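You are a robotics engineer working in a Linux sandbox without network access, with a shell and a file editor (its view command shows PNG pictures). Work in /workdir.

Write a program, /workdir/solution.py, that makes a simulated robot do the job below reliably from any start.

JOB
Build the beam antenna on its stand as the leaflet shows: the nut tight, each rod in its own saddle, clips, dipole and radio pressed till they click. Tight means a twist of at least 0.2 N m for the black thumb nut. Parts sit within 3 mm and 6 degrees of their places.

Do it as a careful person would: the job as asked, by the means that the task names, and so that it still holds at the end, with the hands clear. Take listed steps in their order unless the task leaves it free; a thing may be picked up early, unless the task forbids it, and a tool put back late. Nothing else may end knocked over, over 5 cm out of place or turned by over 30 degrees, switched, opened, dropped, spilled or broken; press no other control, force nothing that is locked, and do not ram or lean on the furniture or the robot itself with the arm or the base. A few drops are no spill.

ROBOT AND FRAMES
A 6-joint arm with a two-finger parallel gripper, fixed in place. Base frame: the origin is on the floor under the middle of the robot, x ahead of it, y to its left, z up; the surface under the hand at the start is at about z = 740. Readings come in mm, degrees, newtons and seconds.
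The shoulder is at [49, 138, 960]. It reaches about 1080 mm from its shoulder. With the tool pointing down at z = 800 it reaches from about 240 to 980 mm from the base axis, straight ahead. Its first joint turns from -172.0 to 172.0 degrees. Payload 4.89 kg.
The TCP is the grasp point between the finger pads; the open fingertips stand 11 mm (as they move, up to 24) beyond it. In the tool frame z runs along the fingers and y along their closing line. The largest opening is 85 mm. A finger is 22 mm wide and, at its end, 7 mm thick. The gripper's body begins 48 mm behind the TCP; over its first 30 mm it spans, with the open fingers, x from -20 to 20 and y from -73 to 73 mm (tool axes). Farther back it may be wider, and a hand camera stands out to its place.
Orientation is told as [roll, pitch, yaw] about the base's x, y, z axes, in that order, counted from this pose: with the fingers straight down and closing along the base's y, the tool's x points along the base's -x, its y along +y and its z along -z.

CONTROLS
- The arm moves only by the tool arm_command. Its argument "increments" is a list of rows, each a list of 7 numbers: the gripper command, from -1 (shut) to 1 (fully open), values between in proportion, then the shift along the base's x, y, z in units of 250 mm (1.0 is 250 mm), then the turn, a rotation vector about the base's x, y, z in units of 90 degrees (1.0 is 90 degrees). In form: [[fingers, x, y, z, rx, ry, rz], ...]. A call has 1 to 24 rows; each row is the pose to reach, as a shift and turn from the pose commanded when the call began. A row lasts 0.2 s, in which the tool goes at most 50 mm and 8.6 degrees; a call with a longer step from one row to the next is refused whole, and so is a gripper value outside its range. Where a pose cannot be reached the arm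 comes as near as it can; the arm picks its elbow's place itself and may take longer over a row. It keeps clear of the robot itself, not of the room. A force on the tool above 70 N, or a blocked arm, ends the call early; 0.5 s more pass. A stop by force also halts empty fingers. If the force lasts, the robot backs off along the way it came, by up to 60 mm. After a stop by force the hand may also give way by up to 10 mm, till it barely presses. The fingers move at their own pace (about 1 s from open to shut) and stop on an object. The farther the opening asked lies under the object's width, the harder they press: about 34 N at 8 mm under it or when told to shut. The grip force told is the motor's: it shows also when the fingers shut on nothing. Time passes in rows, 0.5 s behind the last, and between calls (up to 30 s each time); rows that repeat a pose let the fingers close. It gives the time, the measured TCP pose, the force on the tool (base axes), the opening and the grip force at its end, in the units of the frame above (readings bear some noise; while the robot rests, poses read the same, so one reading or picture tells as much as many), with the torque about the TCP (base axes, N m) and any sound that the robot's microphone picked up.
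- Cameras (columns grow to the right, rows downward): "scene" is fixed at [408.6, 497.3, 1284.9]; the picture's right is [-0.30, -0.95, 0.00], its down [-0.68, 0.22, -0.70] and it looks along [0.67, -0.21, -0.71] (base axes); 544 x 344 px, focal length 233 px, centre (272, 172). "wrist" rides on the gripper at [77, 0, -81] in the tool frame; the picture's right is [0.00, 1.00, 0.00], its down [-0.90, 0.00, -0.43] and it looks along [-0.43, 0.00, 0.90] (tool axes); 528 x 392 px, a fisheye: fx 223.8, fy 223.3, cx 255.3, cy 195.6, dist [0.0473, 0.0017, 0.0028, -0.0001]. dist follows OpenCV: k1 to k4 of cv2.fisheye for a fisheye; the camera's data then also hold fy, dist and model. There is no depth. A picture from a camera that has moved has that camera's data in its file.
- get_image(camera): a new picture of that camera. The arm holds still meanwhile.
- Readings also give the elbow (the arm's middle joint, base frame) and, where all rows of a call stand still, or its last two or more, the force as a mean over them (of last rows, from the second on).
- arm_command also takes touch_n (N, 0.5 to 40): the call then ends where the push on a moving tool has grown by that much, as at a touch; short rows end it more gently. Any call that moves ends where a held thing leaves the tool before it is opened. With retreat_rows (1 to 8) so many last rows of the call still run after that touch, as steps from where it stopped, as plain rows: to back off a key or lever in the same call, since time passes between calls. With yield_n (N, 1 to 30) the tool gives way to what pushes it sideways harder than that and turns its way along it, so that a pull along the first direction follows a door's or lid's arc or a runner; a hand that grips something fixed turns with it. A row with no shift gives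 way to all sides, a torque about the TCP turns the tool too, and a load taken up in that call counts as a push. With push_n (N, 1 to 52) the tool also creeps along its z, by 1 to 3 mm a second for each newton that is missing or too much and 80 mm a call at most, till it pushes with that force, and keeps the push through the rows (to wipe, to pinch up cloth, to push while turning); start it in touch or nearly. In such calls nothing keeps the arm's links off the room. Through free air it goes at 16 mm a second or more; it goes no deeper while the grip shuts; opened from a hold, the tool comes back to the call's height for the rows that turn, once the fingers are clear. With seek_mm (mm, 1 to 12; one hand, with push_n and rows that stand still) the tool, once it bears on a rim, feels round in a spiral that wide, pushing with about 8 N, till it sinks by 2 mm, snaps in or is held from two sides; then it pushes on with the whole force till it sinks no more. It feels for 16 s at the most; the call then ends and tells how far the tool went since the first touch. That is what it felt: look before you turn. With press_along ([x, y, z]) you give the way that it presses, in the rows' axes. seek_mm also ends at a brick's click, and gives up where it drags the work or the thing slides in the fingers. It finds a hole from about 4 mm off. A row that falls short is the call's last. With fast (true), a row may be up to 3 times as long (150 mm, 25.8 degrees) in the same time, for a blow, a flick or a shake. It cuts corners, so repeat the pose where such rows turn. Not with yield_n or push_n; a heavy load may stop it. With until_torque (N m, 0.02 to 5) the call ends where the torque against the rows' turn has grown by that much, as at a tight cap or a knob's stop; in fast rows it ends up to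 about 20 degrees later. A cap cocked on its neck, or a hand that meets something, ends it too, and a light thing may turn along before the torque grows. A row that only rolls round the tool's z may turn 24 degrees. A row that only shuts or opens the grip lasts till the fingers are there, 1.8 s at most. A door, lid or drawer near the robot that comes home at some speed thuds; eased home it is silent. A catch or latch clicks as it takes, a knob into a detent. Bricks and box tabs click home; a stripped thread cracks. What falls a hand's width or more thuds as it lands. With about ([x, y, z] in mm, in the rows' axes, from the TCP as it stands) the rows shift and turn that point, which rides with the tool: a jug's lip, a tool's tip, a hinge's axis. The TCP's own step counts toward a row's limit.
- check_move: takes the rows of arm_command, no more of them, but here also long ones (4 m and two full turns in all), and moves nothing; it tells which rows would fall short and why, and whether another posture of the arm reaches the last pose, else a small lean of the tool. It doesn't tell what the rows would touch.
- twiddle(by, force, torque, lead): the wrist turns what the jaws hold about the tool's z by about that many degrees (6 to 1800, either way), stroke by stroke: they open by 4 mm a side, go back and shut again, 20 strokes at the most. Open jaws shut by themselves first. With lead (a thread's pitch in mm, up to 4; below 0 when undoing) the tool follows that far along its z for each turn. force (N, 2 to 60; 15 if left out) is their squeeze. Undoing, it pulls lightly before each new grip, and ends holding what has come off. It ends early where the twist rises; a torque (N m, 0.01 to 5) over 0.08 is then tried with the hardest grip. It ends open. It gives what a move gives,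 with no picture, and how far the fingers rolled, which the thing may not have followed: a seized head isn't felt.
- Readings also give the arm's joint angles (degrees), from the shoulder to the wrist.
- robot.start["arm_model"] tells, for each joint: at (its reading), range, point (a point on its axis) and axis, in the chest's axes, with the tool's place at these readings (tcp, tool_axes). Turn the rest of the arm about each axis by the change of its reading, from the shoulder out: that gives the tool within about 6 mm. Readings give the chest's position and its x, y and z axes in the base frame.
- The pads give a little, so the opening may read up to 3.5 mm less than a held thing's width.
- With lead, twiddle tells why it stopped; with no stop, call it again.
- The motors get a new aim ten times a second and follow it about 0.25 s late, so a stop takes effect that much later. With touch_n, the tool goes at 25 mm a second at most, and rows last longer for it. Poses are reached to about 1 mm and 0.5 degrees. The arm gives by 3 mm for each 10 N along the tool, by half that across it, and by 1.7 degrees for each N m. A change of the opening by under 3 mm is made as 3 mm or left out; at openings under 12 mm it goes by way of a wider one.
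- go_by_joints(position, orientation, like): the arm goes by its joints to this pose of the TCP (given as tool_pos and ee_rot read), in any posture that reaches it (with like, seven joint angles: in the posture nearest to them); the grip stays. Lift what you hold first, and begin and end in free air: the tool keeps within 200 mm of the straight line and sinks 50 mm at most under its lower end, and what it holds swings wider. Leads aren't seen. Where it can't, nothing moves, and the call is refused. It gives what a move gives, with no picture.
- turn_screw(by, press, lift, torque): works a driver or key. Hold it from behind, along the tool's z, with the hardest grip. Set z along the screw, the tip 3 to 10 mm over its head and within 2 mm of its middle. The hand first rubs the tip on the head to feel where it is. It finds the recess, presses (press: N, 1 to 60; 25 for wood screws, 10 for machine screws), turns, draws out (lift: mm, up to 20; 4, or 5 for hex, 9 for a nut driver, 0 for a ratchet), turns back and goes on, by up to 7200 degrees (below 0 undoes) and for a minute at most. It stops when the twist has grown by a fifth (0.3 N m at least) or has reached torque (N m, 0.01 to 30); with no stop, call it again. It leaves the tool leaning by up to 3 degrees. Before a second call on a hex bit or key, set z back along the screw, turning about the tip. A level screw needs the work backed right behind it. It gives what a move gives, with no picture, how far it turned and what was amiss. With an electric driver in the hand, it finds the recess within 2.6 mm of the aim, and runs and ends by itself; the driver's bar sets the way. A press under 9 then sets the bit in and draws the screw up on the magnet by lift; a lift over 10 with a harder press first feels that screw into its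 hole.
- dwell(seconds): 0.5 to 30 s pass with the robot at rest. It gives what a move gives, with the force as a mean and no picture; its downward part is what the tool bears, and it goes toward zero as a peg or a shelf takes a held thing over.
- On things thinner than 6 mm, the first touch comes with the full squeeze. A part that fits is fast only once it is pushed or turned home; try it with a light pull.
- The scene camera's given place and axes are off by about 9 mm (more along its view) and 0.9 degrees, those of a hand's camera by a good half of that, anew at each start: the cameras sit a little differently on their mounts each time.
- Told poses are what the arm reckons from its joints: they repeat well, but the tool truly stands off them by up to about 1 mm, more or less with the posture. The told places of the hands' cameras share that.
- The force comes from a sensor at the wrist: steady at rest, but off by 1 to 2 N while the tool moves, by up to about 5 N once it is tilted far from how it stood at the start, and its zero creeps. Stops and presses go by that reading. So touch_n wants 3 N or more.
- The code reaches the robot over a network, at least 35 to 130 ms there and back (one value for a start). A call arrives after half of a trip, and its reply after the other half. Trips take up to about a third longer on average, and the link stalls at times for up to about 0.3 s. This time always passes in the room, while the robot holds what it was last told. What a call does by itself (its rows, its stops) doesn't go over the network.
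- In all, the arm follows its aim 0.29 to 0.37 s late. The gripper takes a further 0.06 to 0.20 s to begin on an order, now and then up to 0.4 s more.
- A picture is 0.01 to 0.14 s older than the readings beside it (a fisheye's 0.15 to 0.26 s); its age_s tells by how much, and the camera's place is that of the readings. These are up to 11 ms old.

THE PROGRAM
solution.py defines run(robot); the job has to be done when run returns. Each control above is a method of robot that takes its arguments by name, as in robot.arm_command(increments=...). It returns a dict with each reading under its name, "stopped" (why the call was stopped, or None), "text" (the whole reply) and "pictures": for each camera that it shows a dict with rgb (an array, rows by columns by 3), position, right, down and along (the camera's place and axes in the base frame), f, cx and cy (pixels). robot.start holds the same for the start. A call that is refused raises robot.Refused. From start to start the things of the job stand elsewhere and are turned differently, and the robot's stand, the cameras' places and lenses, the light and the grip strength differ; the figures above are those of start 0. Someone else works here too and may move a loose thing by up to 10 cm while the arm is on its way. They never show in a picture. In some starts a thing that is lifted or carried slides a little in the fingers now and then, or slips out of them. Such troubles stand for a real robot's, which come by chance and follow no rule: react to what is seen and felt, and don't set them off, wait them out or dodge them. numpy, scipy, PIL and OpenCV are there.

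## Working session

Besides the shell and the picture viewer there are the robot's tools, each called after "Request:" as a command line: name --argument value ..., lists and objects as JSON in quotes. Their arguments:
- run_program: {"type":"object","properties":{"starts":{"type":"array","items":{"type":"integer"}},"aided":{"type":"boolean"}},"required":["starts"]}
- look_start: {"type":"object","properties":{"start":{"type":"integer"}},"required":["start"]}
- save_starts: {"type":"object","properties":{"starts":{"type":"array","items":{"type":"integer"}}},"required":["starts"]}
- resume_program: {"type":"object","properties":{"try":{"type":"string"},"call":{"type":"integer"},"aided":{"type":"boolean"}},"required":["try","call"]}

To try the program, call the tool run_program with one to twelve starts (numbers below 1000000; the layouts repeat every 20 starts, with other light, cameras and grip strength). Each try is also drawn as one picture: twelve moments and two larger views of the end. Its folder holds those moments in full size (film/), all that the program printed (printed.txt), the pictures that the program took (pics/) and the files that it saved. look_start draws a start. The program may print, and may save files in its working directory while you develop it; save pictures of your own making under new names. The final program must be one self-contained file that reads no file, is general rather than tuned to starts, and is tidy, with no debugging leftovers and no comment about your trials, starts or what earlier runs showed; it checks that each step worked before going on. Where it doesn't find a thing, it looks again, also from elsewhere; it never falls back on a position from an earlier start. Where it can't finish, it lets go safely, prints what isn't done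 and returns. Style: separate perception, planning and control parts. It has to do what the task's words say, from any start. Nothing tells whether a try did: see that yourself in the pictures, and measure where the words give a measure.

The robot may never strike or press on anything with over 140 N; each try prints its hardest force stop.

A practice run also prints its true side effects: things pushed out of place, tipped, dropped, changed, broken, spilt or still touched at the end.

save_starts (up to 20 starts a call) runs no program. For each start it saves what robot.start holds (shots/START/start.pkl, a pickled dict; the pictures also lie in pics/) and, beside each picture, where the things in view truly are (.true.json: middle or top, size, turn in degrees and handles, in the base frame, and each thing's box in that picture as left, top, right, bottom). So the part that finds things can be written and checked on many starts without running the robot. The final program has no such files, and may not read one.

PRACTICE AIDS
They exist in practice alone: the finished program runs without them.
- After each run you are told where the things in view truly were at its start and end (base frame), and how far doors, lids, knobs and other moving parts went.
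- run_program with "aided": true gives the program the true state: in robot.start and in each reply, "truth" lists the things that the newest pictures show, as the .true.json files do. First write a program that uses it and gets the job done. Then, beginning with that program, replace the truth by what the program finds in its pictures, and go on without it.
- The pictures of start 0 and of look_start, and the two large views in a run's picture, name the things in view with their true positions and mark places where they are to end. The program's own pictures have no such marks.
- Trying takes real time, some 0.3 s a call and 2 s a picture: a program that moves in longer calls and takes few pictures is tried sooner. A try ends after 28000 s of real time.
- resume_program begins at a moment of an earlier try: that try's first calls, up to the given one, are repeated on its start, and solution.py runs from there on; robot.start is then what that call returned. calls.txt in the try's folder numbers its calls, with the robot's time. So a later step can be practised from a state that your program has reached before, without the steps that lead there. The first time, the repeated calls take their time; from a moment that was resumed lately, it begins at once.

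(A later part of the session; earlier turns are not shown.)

Request:
run_program --starts '[21,22,23,24,25,26,27,28,29,30,31,16]' --aided true

```text
start 21: the program ran to its end; ended at 756 s after 249 calls; force stops 0; side effects: none; picture: runs/015_start21/film.png
truly, at the start (base frame, mm): antenna boom middle [765.0, 381.0, 755.0], turned -92.0 degrees; red antenna rod middle [654.0, 144.0, 759.0], turned -90.0 degrees; yellow antenna rod middle [653.0, 252.0, 759.0], turned -90.0 degrees; green antenna rod middle [654.0, 108.0, 759.0], turned -90.0 degrees; blue antenna rod middle [653.0, 216.0, 759.0], turned -90.0 degrees; purple antenna rod middle [654.0, 180.0, 759.0], turned -90.0 degrees; black thumb nut middle [550.0, 193.0, 747.0], turned 24.0 degrees; orange rod clip middle [596.0, 596.0, 747.0], turned -78.0 degrees; orange rod clip middle [558.0, 540.0, 747.0], turned -78.0 degrees; orange rod clip middle [540.0, 448.0, 747.0], turned -99.0 degrees; orange rod clip middle [498.0, 497.0, 747.0], turned -64.0 degrees; orange rod clip middle [560.0, 304.0, 747.0], turned -92.0 degrees; white dipole block middle [796.0, -4.0, 750.0], turned 86.0 degrees; teal link radio middle [807.0, 126.0, 773.0], turned -111.0 degrees; rod rest middle [654.0, 179.0, 750.0], turned -90.0 degrees; plug stand middle [807.0, 126.0, 748.0], turned -111.0 degrees
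truly, at the end (base frame, mm): antenna boom middle [620.0, 440.0, 809.0], turned -90.0 degrees; red antenna rod middle [620.0, 590.0, 814.0], turned -90.0 degrees; yellow antenna rod middle [658.0, 251.0, 759.0], turned -90.0 degrees; green antenna rod middle [654.0, 108.0, 759.0], turned -90.0 degrees; blue antenna rod middle [653.0, 216.0, 759.0], turned -90.0 degrees; purple antenna rod middle [654.0, 180.0, 759.0], turned -90.0 degrees; black thumb nut middle [620.0, 440.0, 816.0], turned -67.0 degrees; orange rod clip middle [480.0, 284.0, 747.0], turned 146.0 degrees; orange rod clip middle [496.0, 572.0, 747.0], turned -80.0 degrees; orange rod clip middle [496.0, 411.0, 747.0], turned -99.0 degrees; orange rod clip middle [498.0, 497.0, 747.0], turned -64.0 degrees; orange rod clip middle [512.0, 332.0, 747.0], turned -91.0 degrees; white dipole block middle [796.0, -4.0, 750.0], turned 86.0 degrees; teal link radio middle [807.0, 126.0, 773.0], turned -111.0 degrees; rod rest middle [654.0, 179.0, 750.0], turned -90.0 degrees; plug stand middle [807.0, 126.0, 748.0], turned -111.0 degrees
Setback: stopped in row 4: the held thing left the tool; the commanded pose is now the measured one.
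Setback: stopped in row 6: the held thing left the tool; the commanded pose is now the measured one.
Setback: the yellow rod can't be brought to its seat.
Setback: the yellow rod can't be brought to its seat.
Setback: the yellow rod can't be brought to its seat.
Setback: the yellow rod can't be brought to its seat.
Setback: the yellow rod can't be brought to its seat.
Setback: the yellow rod can't be brought to its seat.
Setback: the yellow rod can't be brought to its seat.
Setback: the yellow rod can't be brought to its seat.
Setback: the yellow rod can't be brought to its seat.
Setback: the yellow rod can't be brought to its seat.
Setback: the yellow rod can't be brought to its seat.
Setback: the yellow rod can't be brought to its seat.
Not done: yellow rod, green rod, blue rod, purple rod, clip, clip, clip, clip, clip, dipole, radio.

start 22: the program ran to its end; ended at 678 s after 337 calls; force stops 0; side effects: none; picture: runs/015_start22/film.png
truly, at the start (base frame, mm): antenna boom middle [844.0, 472.0, 755.0], turned -92.0 degrees; red antenna rod middle [596.0, 176.0, 759.0], turned -117.0 degrees; yellow antenna rod middle [644.0, 273.0, 759.0], turned -117.0 degrees; green antenna rod middle [579.0, 144.0, 759.0], turned -117.0 degrees; blue antenna rod middle [628.0, 240.0, 759.0], turned -117.0 degrees; purple antenna rod middle [612.0, 208.0, 759.0], turned -117.0 degrees; black thumb nut middle [722.0, 350.0, 747.0], turned 158.0 degrees; orange rod clip middle [581.0, 501.0, 747.0], turned -126.0 degrees; orange rod clip middle [561.0, 581.0, 747.0], turned -67.0 degrees; orange rod clip middle [536.0, 500.0, 747.0], turned -95.0 degrees; orange rod clip middle [518.0, 404.0, 747.0], turned -87.0 degrees; orange rod clip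 middle [576.0, 380.0, 747.0], turned -117.0 degrees; white dipole block middle [784.0, 344.0, 750.0], turned 175.0 degrees; teal link radio middle [766.0, 153.0, 773.0], turned -111.0 degrees; rod rest middle [612.0, 208.0, 750.0], turned -117.0 degrees
truly, at the end (base frame, mm): antenna boom middle [670.0, 440.0, 809.0], turned -90.0 degrees; red antenna rod middle [671.0, 590.0, 814.0], turned -90.0 degrees; yellow antenna rod middle [670.0, 480.0, 814.0], turned -90.0 degrees; green antenna rod middle [670.0, 397.0, 814.0], turned -90.0 degrees; blue antenna rod middle [670.0, 344.0, 814.0], turned -90.0 degrees; purple antenna rod middle [670.0, 290.0, 814.0], turned -90.0 degrees; black thumb nut middle [670.0, 440.0, 816.0], turned 80.0 degrees; orange rod clip middle [670.0, 344.0, 825.0], turned -90.0 degrees; orange rod clip middle [670.0, 480.0, 825.0], turned -90.0 degrees; orange rod clip middle [670.0, 290.0, 825.0], turned -90.0 degrees; orange rod clip middle [670.0, 590.0, 825.0], turned -90.0 degrees; orange rod clip middle [670.0, 398.0, 825.0], turned -90.0 degrees; white dipole block middle [670.0, 535.0, 822.0], turned 90.0 degrees; teal link radio middle [670.0, 535.0, 849.0], turned -81.0 degrees; rod rest middle [612.0, 208.0, 750.0], turned -117.0 degrees; plug stand middle [766.0, 153.0, 748.0], turned -111.0 degrees
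The antenna is built.

start 23: the program ran to its end; ended at 679 s after 341 calls; force stops 0; side effects: none; picture: runs/015_start23/film.png
truly, at the start (base frame, mm): antenna boom middle [727.0, 304.0, 755.0], turned -91.0 degrees; red antenna rod middle [609.0, -26.0, 759.0], turned -91.0 degrees; yellow antenna rod middle [610.0, 82.0, 759.0], turned -91.0 degrees; green antenna rod middle [609.0, -62.0, 759.0], turned -91.0 degrees; blue antenna rod middle [610.0, 46.0, 759.0], turned -91.0 degrees; purple antenna rod middle [610.0, 10.0, 759.0], turned -91.0 degrees; black thumb nut middle [662.0, -179.0, 747.0], turned -111.0 degrees; orange rod clip middle [536.0, 384.0, 747.0], turned -118.0 degrees; orange rod clip middle [475.0, 374.0, 747.0], turned -96.0 degrees; orange rod clip middle [565.0, 450.0, 747.0], turned -94.0 degrees; orange rod clip middle [521.0, 279.0, 747.0], turned -105.0 degrees; orange rod clip middle [538.0, 209.0, 747.0], turned -93.0 degrees; white dipole block middle [737.0, 16.0, 750.0], turned 174.0 degrees; teal link radio middle [835.0, -15.0, 773.0], turned -97.0 degrees; rod rest middle [610.0, 9.0, 750.0], turned -91.0 degrees; plug stand middle [835.0, -15.0, 748.0], turned -97.0 degrees
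truly, at the end (base frame, mm): antenna boom middle [620.0, 290.0, 809.0], turned -91.0 degrees; red antenna rod middle [624.0, 440.0, 814.0], turned -91.0 degrees; yellow antenna rod middle [621.0, 330.0, 814.0], turned -91.0 degrees; green antenna rod middle [619.0, 248.0, 814.0], turned -92.0 degrees; blue antenna rod middle [617.0, 194.0, 814.0], turned -92.0 degrees; purple antenna rod middle [617.0, 140.0, 814.0], turned -91.0 degrees; black thumb nut middle [620.0, 290.0, 816.0], turned -161.0 degrees; orange rod clip middle [616.0, 140.0, 825.0], turned -91.0 degrees; orange rod clip middle [619.0, 248.0, 825.0], turned -91.0 degrees; orange rod clip middle [618.0, 194.0, 825.0], turned -91.0 degrees; orange rod clip middle [624.0, 440.0, 825.0], turned -91.0 degrees; orange rod clip middle [621.0, 330.0, 825.0], turned -91.0 degrees; white dipole block middle [622.0, 385.0, 822.0], turned -91.0 degrees; teal link radio middle [622.0, 385.0, 849.0], turned -69.0 degrees; rod rest middle [609.0, 11.0, 750.0], turned -91.0 degrees
The antenna is built.

start 24: the program ran to its end; ended at 680 s after 349 calls; force stops 0; side effects: none; picture: runs/015_start24/film.png
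truly, at the start (base frame, mm): antenna boom middle [841.0, 379.0, 755.0], turned -102.0 degrees; red antenna rod middle [626.0, 173.0, 759.0], turned -116.0 degrees; yellow antenna rod middle [673.0, 271.0, 759.0], turned -116.0 degrees; green antenna rod middle [611.0, 141.0, 759.0], turned -116.0 degrees; blue antenna rod middle [657.0, 238.0, 759.0], turned -116.0 degrees; purple antenna rod middle [642.0, 206.0, 759.0], turned -116.0 degrees; black thumb nut middle [706.0, 469.0, 747.0], turned -39.0 degrees; orange rod clip middle [543.0, 535.0, 747.0], turned -66.0 degrees; orange rod clip middle [578.0, 377.0, 747.0], turned -99.0 degrees; orange rod clip middle [637.0, 470.0, 747.0], turned -85.0 degrees; orange rod clip middle [544.0, 440.0, 747.0], turned -106.0 degrees; orange rod clip middle [513.0, 328.0, 747.0], turned -92.0 degrees; white dipole block middle [773.0, 36.0, 750.0], turned 9.0 degrees; teal link radio middle [910.0, 91.0, 773.0], turned -84.0 degrees; rod rest middle [642.0, 205.0, 750.0], turned -116.0 degrees
truly, at the end (base frame, mm): antenna boom middle [670.0, 390.0, 809.0], turned -90.0 degrees; red antenna rod middle [670.0, 540.0, 814.0], turned -90.0 degrees; yellow antenna rod middle [671.0, 431.0, 814.0], turned -90.0 degrees; green antenna rod middle [670.0, 348.0, 814.0], turned -90.0 degrees; blue antenna rod middle [670.0, 294.0, 814.0], turned -90.0 degrees; purple antenna rod middle [670.0, 241.0, 814.0], turned -90.0 degrees; black thumb nut middle [670.0, 390.0, 816.0], turned -120.0 degrees; orange rod clip middle [670.0, 294.0, 825.0], turned -90.0 degrees; orange rod clip middle [670.0, 240.0, 825.0], turned -89.0 degrees; orange rod clip middle [670.0, 430.0, 825.0], turned -90.0 degrees; orange rod clip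 middle [670.0, 348.0, 825.0], turned -90.0 degrees; orange rod clip middle [670.0, 540.0, 825.0], turned -90.0 degrees; white dipole block middle [670.0, 485.0, 822.0], turned 90.0 degrees; teal link radio middle [670.0, 485.0, 849.0], turned -54.0 degrees; rod rest middle [642.0, 206.0, 750.0], turned -116.0 degrees
The antenna is built.

start 25: the program ran to its end; ended at 716 s after 339 calls; force stops 0; side effects: none; picture: runs/015_start25/film.png
truly, at the start (base frame, mm): antenna boom middle [837.0, 397.0, 755.0], turned -90.0 degrees; red antenna rod middle [608.0, 58.0, 759.0], turned -116.0 degrees; yellow antenna rod middle [654.0, 156.0, 759.0], turned -116.0 degrees; green antenna rod middle [592.0, 26.0, 759.0], turned -116.0 degrees; blue antenna rod middle [639.0, 123.0, 759.0], turned -116.0 degrees; purple antenna rod middle [623.0, 91.0, 759.0], turned -116.0 degrees; black thumb nut middle [591.0, 388.0, 747.0], turned 119.0 degrees; orange rod clip middle [599.0, 529.0, 747.0], turned -79.0 degrees; orange rod clip middle [537.0, 516.0, 747.0], turned -67.0 degrees; orange rod clip middle [551.0, 459.0, 747.0], turned -114.0 degrees; orange rod clip middle [595.0, 329.0, 747.0], turned -102.0 degrees; orange rod clip middle [583.0, 265.0, 747.0], turned -123.0 degrees; white dipole block middle [719.0, 321.0, 750.0], turned -25.0 degrees; teal link radio middle [858.0, 59.0, 773.0], turned -108.0 degrees; rod rest middle [623.0, 90.0, 750.0], turned -116.0 degrees; plug stand middle [858.0, 59.0, 748.0], turned -108.0 degrees
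truly, at the end (base frame, mm): antenna boom middle [670.0, 390.0, 809.0], turned -90.0 degrees; red antenna rod middle [671.0, 540.0, 814.0], turned -90.0 degrees; yellow antenna rod middle [670.0, 430.0, 814.0], turned -90.0 degrees; green antenna rod middle [671.0, 348.0, 814.0], turned -90.0 degrees; blue antenna rod middle [671.0, 294.0, 814.0], turned -90.0 degrees; purple antenna rod middle [671.0, 240.0, 814.0], turned -90.0 degrees; black thumb nut middle [670.0, 390.0, 816.0], turned 7.0 degrees; orange rod clip middle [670.0, 348.0, 825.0], turned -90.0 degrees; orange rod clip middle [670.0, 294.0, 825.0], turned -90.0 degrees; orange rod clip middle [670.0, 240.0, 825.0], turned -90.0 degrees; orange rod clip middle [670.0, 540.0, 825.0], turned -90.0 degrees; orange rod clip middle [670.0, 430.0, 825.0], turned -90.0 degrees; white dipole block middle [670.0, 485.0, 822.0], turned -90.0 degrees; teal link radio middle [670.0, 485.0, 849.0], turned -78.0 degrees; rod rest middle [624.0, 92.0, 750.0], turned -116.0 degrees
The antenna is built.

start 26: the program ran to its end; ended at 681 s after 342 calls; force stops 0; side effects: none; picture: runs/015_start26/film.png
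truly, at the start (base frame, mm): antenna boom middle [804.0, 422.0, 755.0], turned -98.0 degrees; red antenna rod middle [669.0, 39.0, 759.0], turned -90.0 degrees; yellow antenna rod middle [668.0, 147.0, 759.0], turned -90.0 degrees; green antenna rod middle [669.0, 3.0, 759.0], turned -90.0 degrees; blue antenna rod middle [668.0, 111.0, 759.0], turned -90.0 degrees; purple antenna rod middle [668.0, 75.0, 759.0], turned -90.0 degrees; black thumb nut middle [884.0, -38.0, 747.0], turned -37.0 degrees; orange rod clip middle [654.0, 423.0, 747.0], turned -92.0 degrees; orange rod clip middle [675.0, 494.0, 747.0], turned -72.0 degrees; orange rod clip middle [641.0, 549.0, 747.0], turned -75.0 degrees; orange rod clip middle [651.0, 308.0, 747.0], turned -113.0 degrees; white dipole block middle [821.0, 76.0, 750.0], turned -8.0 degrees; teal link radio middle [893.0, 126.0, 773.0], turned -93.0 degrees
truly, at the end (base frame, mm): antenna boom middle [720.0, 390.0, 809.0], turned -90.0 degrees; red antenna rod middle [720.0, 540.0, 814.0], turned -90.0 degrees; yellow antenna rod middle [720.0, 430.0, 814.0], turned -90.0 degrees; green antenna rod middle [720.0, 348.0, 814.0], turned -90.0 degrees; blue antenna rod middle [720.0, 294.0, 814.0], turned -90.0 degrees; purple antenna rod middle [720.0, 240.0, 814.0], turned -90.0 degrees; black thumb nut middle [720.0, 390.0, 816.0], turned -122.0 degrees; orange rod clip middle [720.0, 240.0, 825.0], turned -90.0 degrees; orange rod clip middle [720.0, 294.0, 825.0], turned -90.0 degrees; orange rod clip middle [720.0, 348.0, 825.0], turned -90.0 degrees; orange rod clip middle [720.0, 430.0, 825.0], turned -90.0 degrees; orange rod clip middle [720.0, 540.0, 825.0], turned -90.0 degrees; white dipole block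 middle [720.0, 485.0, 822.0], turned -90.0 degrees; teal link radio middle [720.0, 485.0, 849.0], turned -64.0 degrees; rod rest middle [669.0, 75.0, 750.0], turned -90.0 degrees; plug stand middle [893.0, 126.0, 748.0], turned -93.0 degrees
The antenna is built.

start 27: the program ran to its end; ended at 737 s after 353 calls; force stops 0; side effects: none; picture: runs/015_start27/film.png
truly, at the start (base frame, mm): antenna boom middle [867.0, 369.0, 755.0], turned -90.0 degrees; red antenna rod middle [697.0, -16.0, 759.0], turned -108.0 degrees; yellow antenna rod middle [730.0, 87.0, 759.0], turned -108.0 degrees; green antenna rod middle [687.0, -50.0, 759.0], turned -108.0 degrees; blue antenna rod middle [719.0, 52.0, 759.0], turned -108.0 degrees; purple antenna rod middle [708.0, 18.0, 759.0], turned -108.0 degrees; black thumb nut middle [747.0, 154.0, 747.0], turned -15.0 degrees; orange rod clip middle [579.0, 367.0, 747.0], turned -105.0 degrees; orange rod clip middle [594.0, 477.0, 747.0], turned -53.0 degrees; orange rod clip middle [600.0, 426.0, 747.0], turned -93.0 degrees; orange rod clip middle [542.0, 438.0, 747.0], turned -65.0 degrees; orange rod clip middle [592.0, 317.0, 747.0], turned -71.0 degrees; white dipole block middle [667.0, 232.0, 750.0], turned 111.0 degrees; teal link radio middle [831.0, 1.0, 773.0], turned -56.0 degrees; rod rest middle [708.0, 18.0, 750.0], turned -108.0 degrees
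truly, at the end (base frame, mm): antenna boom middle [670.0, 340.0, 809.0], turned -90.0 degrees; red antenna rod middle [671.0, 490.0, 814.0], turned -90.0 degrees; yellow antenna rod middle [670.0, 380.0, 814.0], turned -90.0 degrees; green antenna rod middle [671.0, 298.0, 814.0], turned -90.0 degrees; blue antenna rod middle [670.0, 244.0, 814.0], turned -90.0 degrees; purple antenna rod middle [670.0, 190.0, 814.0], turned -90.0 degrees; black thumb nut middle [670.0, 340.0, 816.0], turned -105.0 degrees; orange rod clip middle [670.0, 380.0, 825.0], turned -90.0 degrees; orange rod clip middle [670.0, 190.0, 825.0], turned -90.0 degrees; orange rod clip middle [670.0, 244.0, 825.0], turned -90.0 degrees; orange rod clip middle [670.0, 298.0, 825.0], turned -90.0 degrees; orange rod clip middle [670.0, 490.0, 825.0], turned 90.0 degrees; white dipole block middle [670.0, 435.0, 822.0], turned 90.0 degrees; teal link radio middle [670.0, 435.0, 849.0], turned -26.0 degrees; rod rest middle [708.0, 18.0, 750.0], turned -108.0 degrees; plug stand middle [831.0, 0.0, 748.0], turned -56.0 degrees
The antenna is built.

start 28: the program ran to its end; ended at 740 s after 353 calls; force stops 0; side effects: none; picture: runs/015_start28/film.png
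truly, at the start (base frame, mm): antenna boom middle [763.0, 412.0, 755.0], turned -91.0 degrees; red antenna rod middle [639.0, 209.0, 759.0], turned -98.0 degrees; yellow antenna rod middle [654.0, 316.0, 759.0], turned -98.0 degrees; green antenna rod middle [634.0, 173.0, 759.0], turned -98.0 degrees; blue antenna rod middle [649.0, 280.0, 759.0], turned -98.0 degrees; purple antenna rod middle [644.0, 244.0, 759.0], turned -98.0 degrees; black thumb nut middle [605.0, 6.0, 747.0], turned 74.0 degrees; orange rod clip middle [536.0, 546.0, 747.0], turned -112.0 degrees; orange rod clip middle [583.0, 570.0, 747.0], turned -71.0 degrees; orange rod clip middle [525.0, 440.0, 747.0], turned -77.0 degrees; orange rod clip middle [481.0, 494.0, 747.0], turned -68.0 degrees; white dipole block middle [666.0, 56.0, 750.0], turned -7.0 degrees; teal link radio middle [784.0, 171.0, 773.0], turned -103.0 degrees
truly, at the end (base frame, mm): antenna boom middle [620.0, 440.0, 809.0], turned -90.0 degrees; red antenna rod middle [621.0, 590.0, 814.0], turned -90.0 degrees; yellow antenna rod middle [621.0, 480.0, 814.0], turned -90.0 degrees; green antenna rod middle [620.0, 398.0, 814.0], turned -90.0 degrees; blue antenna rod middle [621.0, 344.0, 814.0], turned -91.0 degrees; purple antenna rod middle [620.0, 290.0, 814.0], turned -90.0 degrees; black thumb nut middle [620.0, 440.0, 816.0], turned -9.0 degrees; orange rod clip middle [620.0, 344.0, 825.0], turned -90.0 degrees; orange rod clip middle [620.0, 398.0, 825.0], turned -90.0 degrees; orange rod clip middle [620.0, 480.0, 825.0], turned -90.0 degrees; orange rod clip middle [620.0, 290.0, 825.0], turned -90.0 degrees; orange rod clip middle [621.0, 590.0, 825.0], turned -90.0 degrees; white dipole block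 middle [620.0, 535.0, 822.0], turned 90.0 degrees; teal link radio middle [620.0, 535.0, 849.0], turned -73.0 degrees; rod rest middle [644.0, 245.0, 750.0], turned -98.0 degrees; plug stand middle [784.0, 171.0, 748.0], turned -103.0 degrees
The antenna is built.

start 29: the program ran to its end; ended at 1079 s after 459 calls; force stops 0; side effects: none; picture: runs/015_start29/film.png
truly, at the start (base frame, mm): antenna boom middle [876.0, 433.0, 755.0], turned -82.0 degrees; red antenna rod middle [717.0, 181.0, 759.0], turned -79.0 degrees; yellow antenna rod middle [696.0, 287.0, 759.0], turned -79.0 degrees; green antenna rod middle [724.0, 145.0, 759.0], turned -79.0 degrees; blue antenna rod middle [703.0, 251.0, 759.0], turned -79.0 degrees; purple antenna rod middle [710.0, 216.0, 759.0], turned -79.0 degrees; black thumb nut middle [779.0, 349.0, 747.0], turned -157.0 degrees; orange rod clip middle [708.0, 551.0, 747.0], turned -96.0 degrees; orange rod clip middle [649.0, 543.0, 747.0], turned -94.0 degrees; orange rod clip middle [696.0, 368.0, 747.0], turned -107.0 degrees; orange rod clip middle [617.0, 479.0, 747.0], turned -92.0 degrees; orange rod clip middle [657.0, 393.0, 747.0], turned -94.0 degrees; white dipole block middle [801.0, 13.0, 750.0], turned 151.0 degrees; teal link radio middle [919.0, 90.0, 773.0], turned -79.0 degrees
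truly, at the end (base frame, mm): antenna boom middle [770.0, 440.0, 809.0], turned -90.0 degrees; red antenna rod middle [756.0, 590.0, 810.0], turned -103.0 degrees; yellow antenna rod middle [694.0, 76.0, 746.0], turned -79.0 degrees; green antenna rod middle [724.0, 146.0, 759.0], turned -79.0 degrees; blue antenna rod middle [703.0, 252.0, 759.0], turned -79.0 degrees; purple antenna rod middle [710.0, 216.0, 759.0], turned -79.0 degrees; black thumb nut middle [770.0, 440.0, 816.0], turned 53.0 degrees; orange rod clip middle [646.0, 619.0, 747.0], turned -97.0 degrees; orange rod clip middle [649.0, 543.0, 747.0], turned -94.0 degrees; orange rod clip middle [630.0, 332.0, 747.0], turned -151.0 degrees; orange rod clip middle [617.0, 479.0, 747.0], turned -92.0 degrees; orange rod clip middle [657.0, 393.0, 747.0], turned -94.0 degrees; white dipole block middle [801.0, 13.0, 750.0], turned 151.0 degrees; teal link radio middle [919.0, 90.0, 773.0], turned -79.0 degrees; plug stand middle [919.0, 90.0, 748.0], turned -79.0 degrees; rod rest middle [710.0, 216.0, 750.0], turned -79.0 degrees
Setback: the nut isn't where it was seen.
Setback: the red rod slipped out.
Setback: the red rod isn't to be seen.
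Setback: the red rod isn't to be seen.
Setback: the red rod isn't to be seen.
Setback: the red rod isn't to be seen.
Setback: the red rod isn't to be seen.
Setback: the red rod isn't to be seen.
Setback: the red rod isn't to be seen.
Setback: the red rod isn't to be seen.
Setback: the red rod isn't to be seen.
Setback: the red rod isn't to be seen.
Setback: the red rod isn't to be seen.
Setback: the red rod isn't to be seen.
Not done: red rod, yellow rod, green rod, blue rod, purple rod, clip, clip, clip, clip, clip, dipole, radio.

start 30: the program ran to its end; ended at 774 s after 374 calls; force stops 0; side effects: none; picture: runs/015_start30/film.png
truly, at the start (base frame, mm): antenna boom middle [927.0, 333.0, 755.0], turned -90.0 degrees; red antenna rod middle [736.0, -9.0, 759.0], turned -66.0 degrees; yellow antenna rod middle [691.0, 90.0, 759.0], turned -66.0 degrees; green antenna rod middle [751.0, -41.0, 759.0], turned -66.0 degrees; blue antenna rod middle [706.0, 57.0, 759.0], turned -66.0 degrees; purple antenna rod middle [721.0, 24.0, 759.0], turned -66.0 degrees; black thumb nut middle [774.0, 207.0, 747.0], turned -103.0 degrees; orange rod clip middle [738.0, 464.0, 747.0], turned -61.0 degrees; orange rod clip middle [674.0, 491.0, 747.0], turned -62.0 degrees; orange rod clip middle [696.0, 415.0, 747.0], turned -54.0 degrees; orange rod clip middle [669.0, 314.0, 747.0], turned -117.0 degrees; orange rod clip middle [648.0, 254.0, 747.0], turned -91.0 degrees; white dipole block middle [850.0, 304.0, 750.0], turned -15.0 degrees; teal link radio middle [851.0, -24.0, 773.0], turned -86.0 degrees; rod rest middle [721.0, 24.0, 750.0], turned -66.0 degrees
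truly, at the end (base frame, mm): antenna boom middle [770.0, 341.0, 809.0], turned -90.0 degrees; red antenna rod middle [769.0, 491.0, 814.0], turned -90.0 degrees; yellow antenna rod middle [770.0, 381.0, 814.0], turned -90.0 degrees; green antenna rod middle [770.0, 299.0, 814.0], turned -90.0 degrees; blue antenna rod middle [770.0, 244.0, 814.0], turned -90.0 degrees; purple antenna rod middle [770.0, 191.0, 814.0], turned -90.0 degrees; black thumb nut middle [770.0, 340.0, 816.0], turned 170.0 degrees; orange rod clip middle [770.0, 299.0, 825.0], turned 90.0 degrees; orange rod clip middle [770.0, 191.0, 825.0], turned 90.0 degrees; orange rod clip middle [770.0, 245.0, 825.0], turned -90.0 degrees; orange rod clip middle [770.0, 381.0, 825.0], turned -90.0 degrees; orange rod clip middle [769.0, 491.0, 825.0], turned -90.0 degrees; white dipole block middle [769.0, 436.0, 822.0], turned -90.0 degrees; teal link radio middle [769.0, 436.0, 849.0], turned -56.0 degrees; rod rest middle [721.0, 24.0, 750.0], turned -66.0 degrees; plug stand middle [851.0, -24.0, 748.0], turned -86.0 degrees
The antenna is built.

start 31: the program ran to its end; ended at 1191 s after 631 calls; force stops 0; side effects: none; picture: runs/015_start31/film.png
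truly, at the start (base frame, mm): antenna boom middle [769.0, 245.0, 755.0], turned -84.0 degrees; red antenna rod middle [604.0, -11.0, 759.0], turned -57.0 degrees; yellow antenna rod middle [546.0, 79.0, 759.0], turned -57.0 degrees; green antenna rod middle [624.0, -42.0, 759.0], turned -57.0 degrees; blue antenna rod middle [565.0, 49.0, 759.0], turned -57.0 degrees; purple antenna rod middle [585.0, 19.0, 759.0], turned -57.0 degrees; orange rod clip middle [645.0, 470.0, 747.0], turned -56.0 degrees; orange rod clip middle [600.0, 497.0, 747.0], turned -106.0 degrees; orange rod clip middle [608.0, 413.0, 747.0], turned -108.0 degrees; orange rod clip middle [611.0, 246.0, 747.0], turned -103.0 degrees; orange rod clip middle [582.0, 298.0, 747.0], turned -55.0 degrees; white dipole block middle [874.0, -8.0, 750.0], turned -91.0 degrees; teal link radio middle [863.0, 79.0, 773.0], turned -106.0 degrees
truly, at the end (base frame, mm): antenna boom middle [670.0, 340.0, 809.0], turned -90.0 degrees; red antenna rod middle [671.0, 489.0, 814.0], turned -90.0 degrees; yellow antenna rod middle [670.0, 380.0, 814.0], turned -88.0 degrees; green antenna rod middle [670.0, 297.0, 814.0], turned -90.0 degrees; blue antenna rod middle [671.0, 243.0, 814.0], turned -90.0 degrees; purple antenna rod middle [671.0, 190.0, 814.0], turned -90.0 degrees; black thumb nut middle [670.0, 340.0, 816.0], turned -146.0 degrees; orange rod clip middle [670.0, 298.0, 825.0], turned 90.0 degrees; orange rod clip middle [670.0, 244.0, 825.0], turned -90.0 degrees; orange rod clip middle [670.0, 190.0, 825.0], turned -90.0 degrees; orange rod clip middle [670.0, 380.0, 825.0], turned -91.0 degrees; orange rod clip middle [670.0, 490.0, 825.0], turned -90.0 degrees; white dipole block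 middle [670.0, 435.0, 822.0], turned -90.0 degrees; teal link radio middle [734.0, 329.0, 750.0], turned -79.0 degrees; leaflet middle [1032.0, 255.0, 873.0], turned -98.0 degrees; plug stand middle [863.0, 79.0, 748.0], turned -106.0 degrees
Setback: the nut isn't where it was seen.
Setback: stopped in row 15: the held thing left the tool; the commanded pose is now the measured one.
Setback: the radio isn't to be seen.
Setback: the radio isn't to be seen.
Setback: the radio isn't to be seen.
Setback: the radio isn't to be seen.
Setback: the radio isn't to be seen.
Setback: the radio isn't to be seen.
Setback: the radio isn't to be seen.
Setback: the radio isn't to be seen.
Setback: the radio isn't to be seen.
Setback: the radio isn't to be seen.
Setback: the radio isn't to be seen.
Setback: the radio isn't to be seen.
Not done: radio.

start 16: the program ran to its end; ended at 674 s after 333 calls; force stops 0; side effects: none; picture: runs/015_start16/film.png
truly, at the start (base frame, mm): antenna boom middle [871.0, 401.0, 755.0], turned -77.0 degrees; red antenna rod middle [709.0, 22.0, 759.0], turned -72.0 degrees; yellow antenna rod middle [676.0, 125.0, 759.0], turned -72.0 degrees; green antenna rod middle [720.0, -12.0, 759.0], turned -72.0 degrees; blue antenna rod middle [687.0, 91.0, 759.0], turned -72.0 degrees; purple antenna rod middle [698.0, 57.0, 759.0], turned -72.0 degrees; black thumb nut middle [773.0, 295.0, 747.0], turned -57.0 degrees; orange rod clip middle [660.0, 498.0, 747.0], turned -128.0 degrees; orange rod clip middle [599.0, 543.0, 747.0], turned -115.0 degrees; orange rod clip middle [654.0, 297.0, 747.0], turned -54.0 degrees; orange rod clip middle [626.0, 355.0, 747.0], turned -61.0 degrees; orange rod clip middle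 [578.0, 425.0, 747.0], turned -52.0 degrees; white dipole block middle [890.0, -8.0, 750.0], turned 45.0 degrees; teal link radio middle [862.0, 129.0, 773.0], turned -108.0 degrees; rod rest middle [698.0, 56.0, 750.0], turned -72.0 degrees
truly, at the end (base frame, mm): antenna boom middle [720.0, 390.0, 809.0], turned -90.0 degrees; red antenna rod middle [720.0, 541.0, 814.0], turned -90.0 degrees; yellow antenna rod middle [720.0, 430.0, 814.0], turned -90.0 degrees; green antenna rod middle [720.0, 348.0, 814.0], turned -90.0 degrees; blue antenna rod middle [720.0, 295.0, 814.0], turned -89.0 degrees; purple antenna rod middle [721.0, 241.0, 814.0], turned -90.0 degrees; black thumb nut middle [720.0, 390.0, 816.0], turned -141.0 degrees; orange rod clip middle [720.0, 240.0, 825.0], turned -90.0 degrees; orange rod clip middle [720.0, 294.0, 825.0], turned -90.0 degrees; orange rod clip middle [720.0, 430.0, 825.0], turned -90.0 degrees; orange rod clip middle [720.0, 540.0, 825.0], turned -90.0 degrees; orange rod clip middle [720.0, 348.0, 825.0], turned 90.0 degrees; white dipole block middle [720.0, 485.0, 822.0], turned 90.0 degrees; teal link radio middle [720.0, 485.0, 849.0], turned -78.0 degrees; rod rest middle [698.0, 57.0, 750.0], turned -72.0 degrees; plug stand middle [862.0, 129.0, 748.0], turned -108.0 degrees
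The antenna is built.
```

```bash
cd /workdir && ls && wc -l src/*.py hooks.py && cat build.sh res.sh lg.sh show.sh
```

```text
build.sh
dev.py
hooks.py
lg.sh
lib0.py
mont.py
pics
res.sh
runs
shots
show.sh
solution.py
src
start0
tmp
   13 src/00_head.py
  195 src/10_geometry.py
   99 src/20_shapes.py
  238 src/30_camera.py
  148 src/40_finder.py
   50 src/42_calibrate.py
  160 src/44_scene.py
   64 src/50_reach.py
  222 src/52_planner.py
  100 src/60_arm.py
   77 src/62_survey.py
  111 src/64_hand.py
  197 src/70_job.py
   65 hooks.py
 1739 total
#!/bin/bash
# build.sh [devfile...] : concatenates src into solution.py; dev files are appended
cd /workdir; cat src/[0-9]*.py > solution.py
if [ $# -gt 0 ]; then cat hooks.py "$@" >> solution.py; fi
python3 -c "import ast;ast.parse(open('solution.py').read())" && wc -l solution.py
#!/bin/bash
# res.sh run call devfile : build for resume_program; devfile uses resumed(robot)
cd /workdir; cat > tmp/_state.py <<F
def resumed(robot):
    b=Builder(robot); load_state(b,"$(cat runs/$1*/state_$2.txt)",$2); return b
F
./build.sh tmp/_state.py $3
#!/bin/bash
# lg.sh run from to : compact log
cat /workdir/runs/$1*/log.txt | awk -v a=$2 -v b=$3 '{n=substr($1,2)+0; if(n>=a&&n<=b)print}' | grep -v STATE | sed -E "s/; the commanded pose now.*//; s/the force on the tool changed by as much as was asked/TOUCH/; s/arm_com//; s/ [0-9]+s\]/]/; s/ +/ /g; s/\[ /[/g; s/(0\.[0-9]{2})[0-9]+/\1/; s/'//g" | cut -c1-${4:-260}
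#!/bin/bash
cd /workdir; OMP_NUM_THREADS=1 python3 -c "exec(open('dev.py').read()); $1"
```

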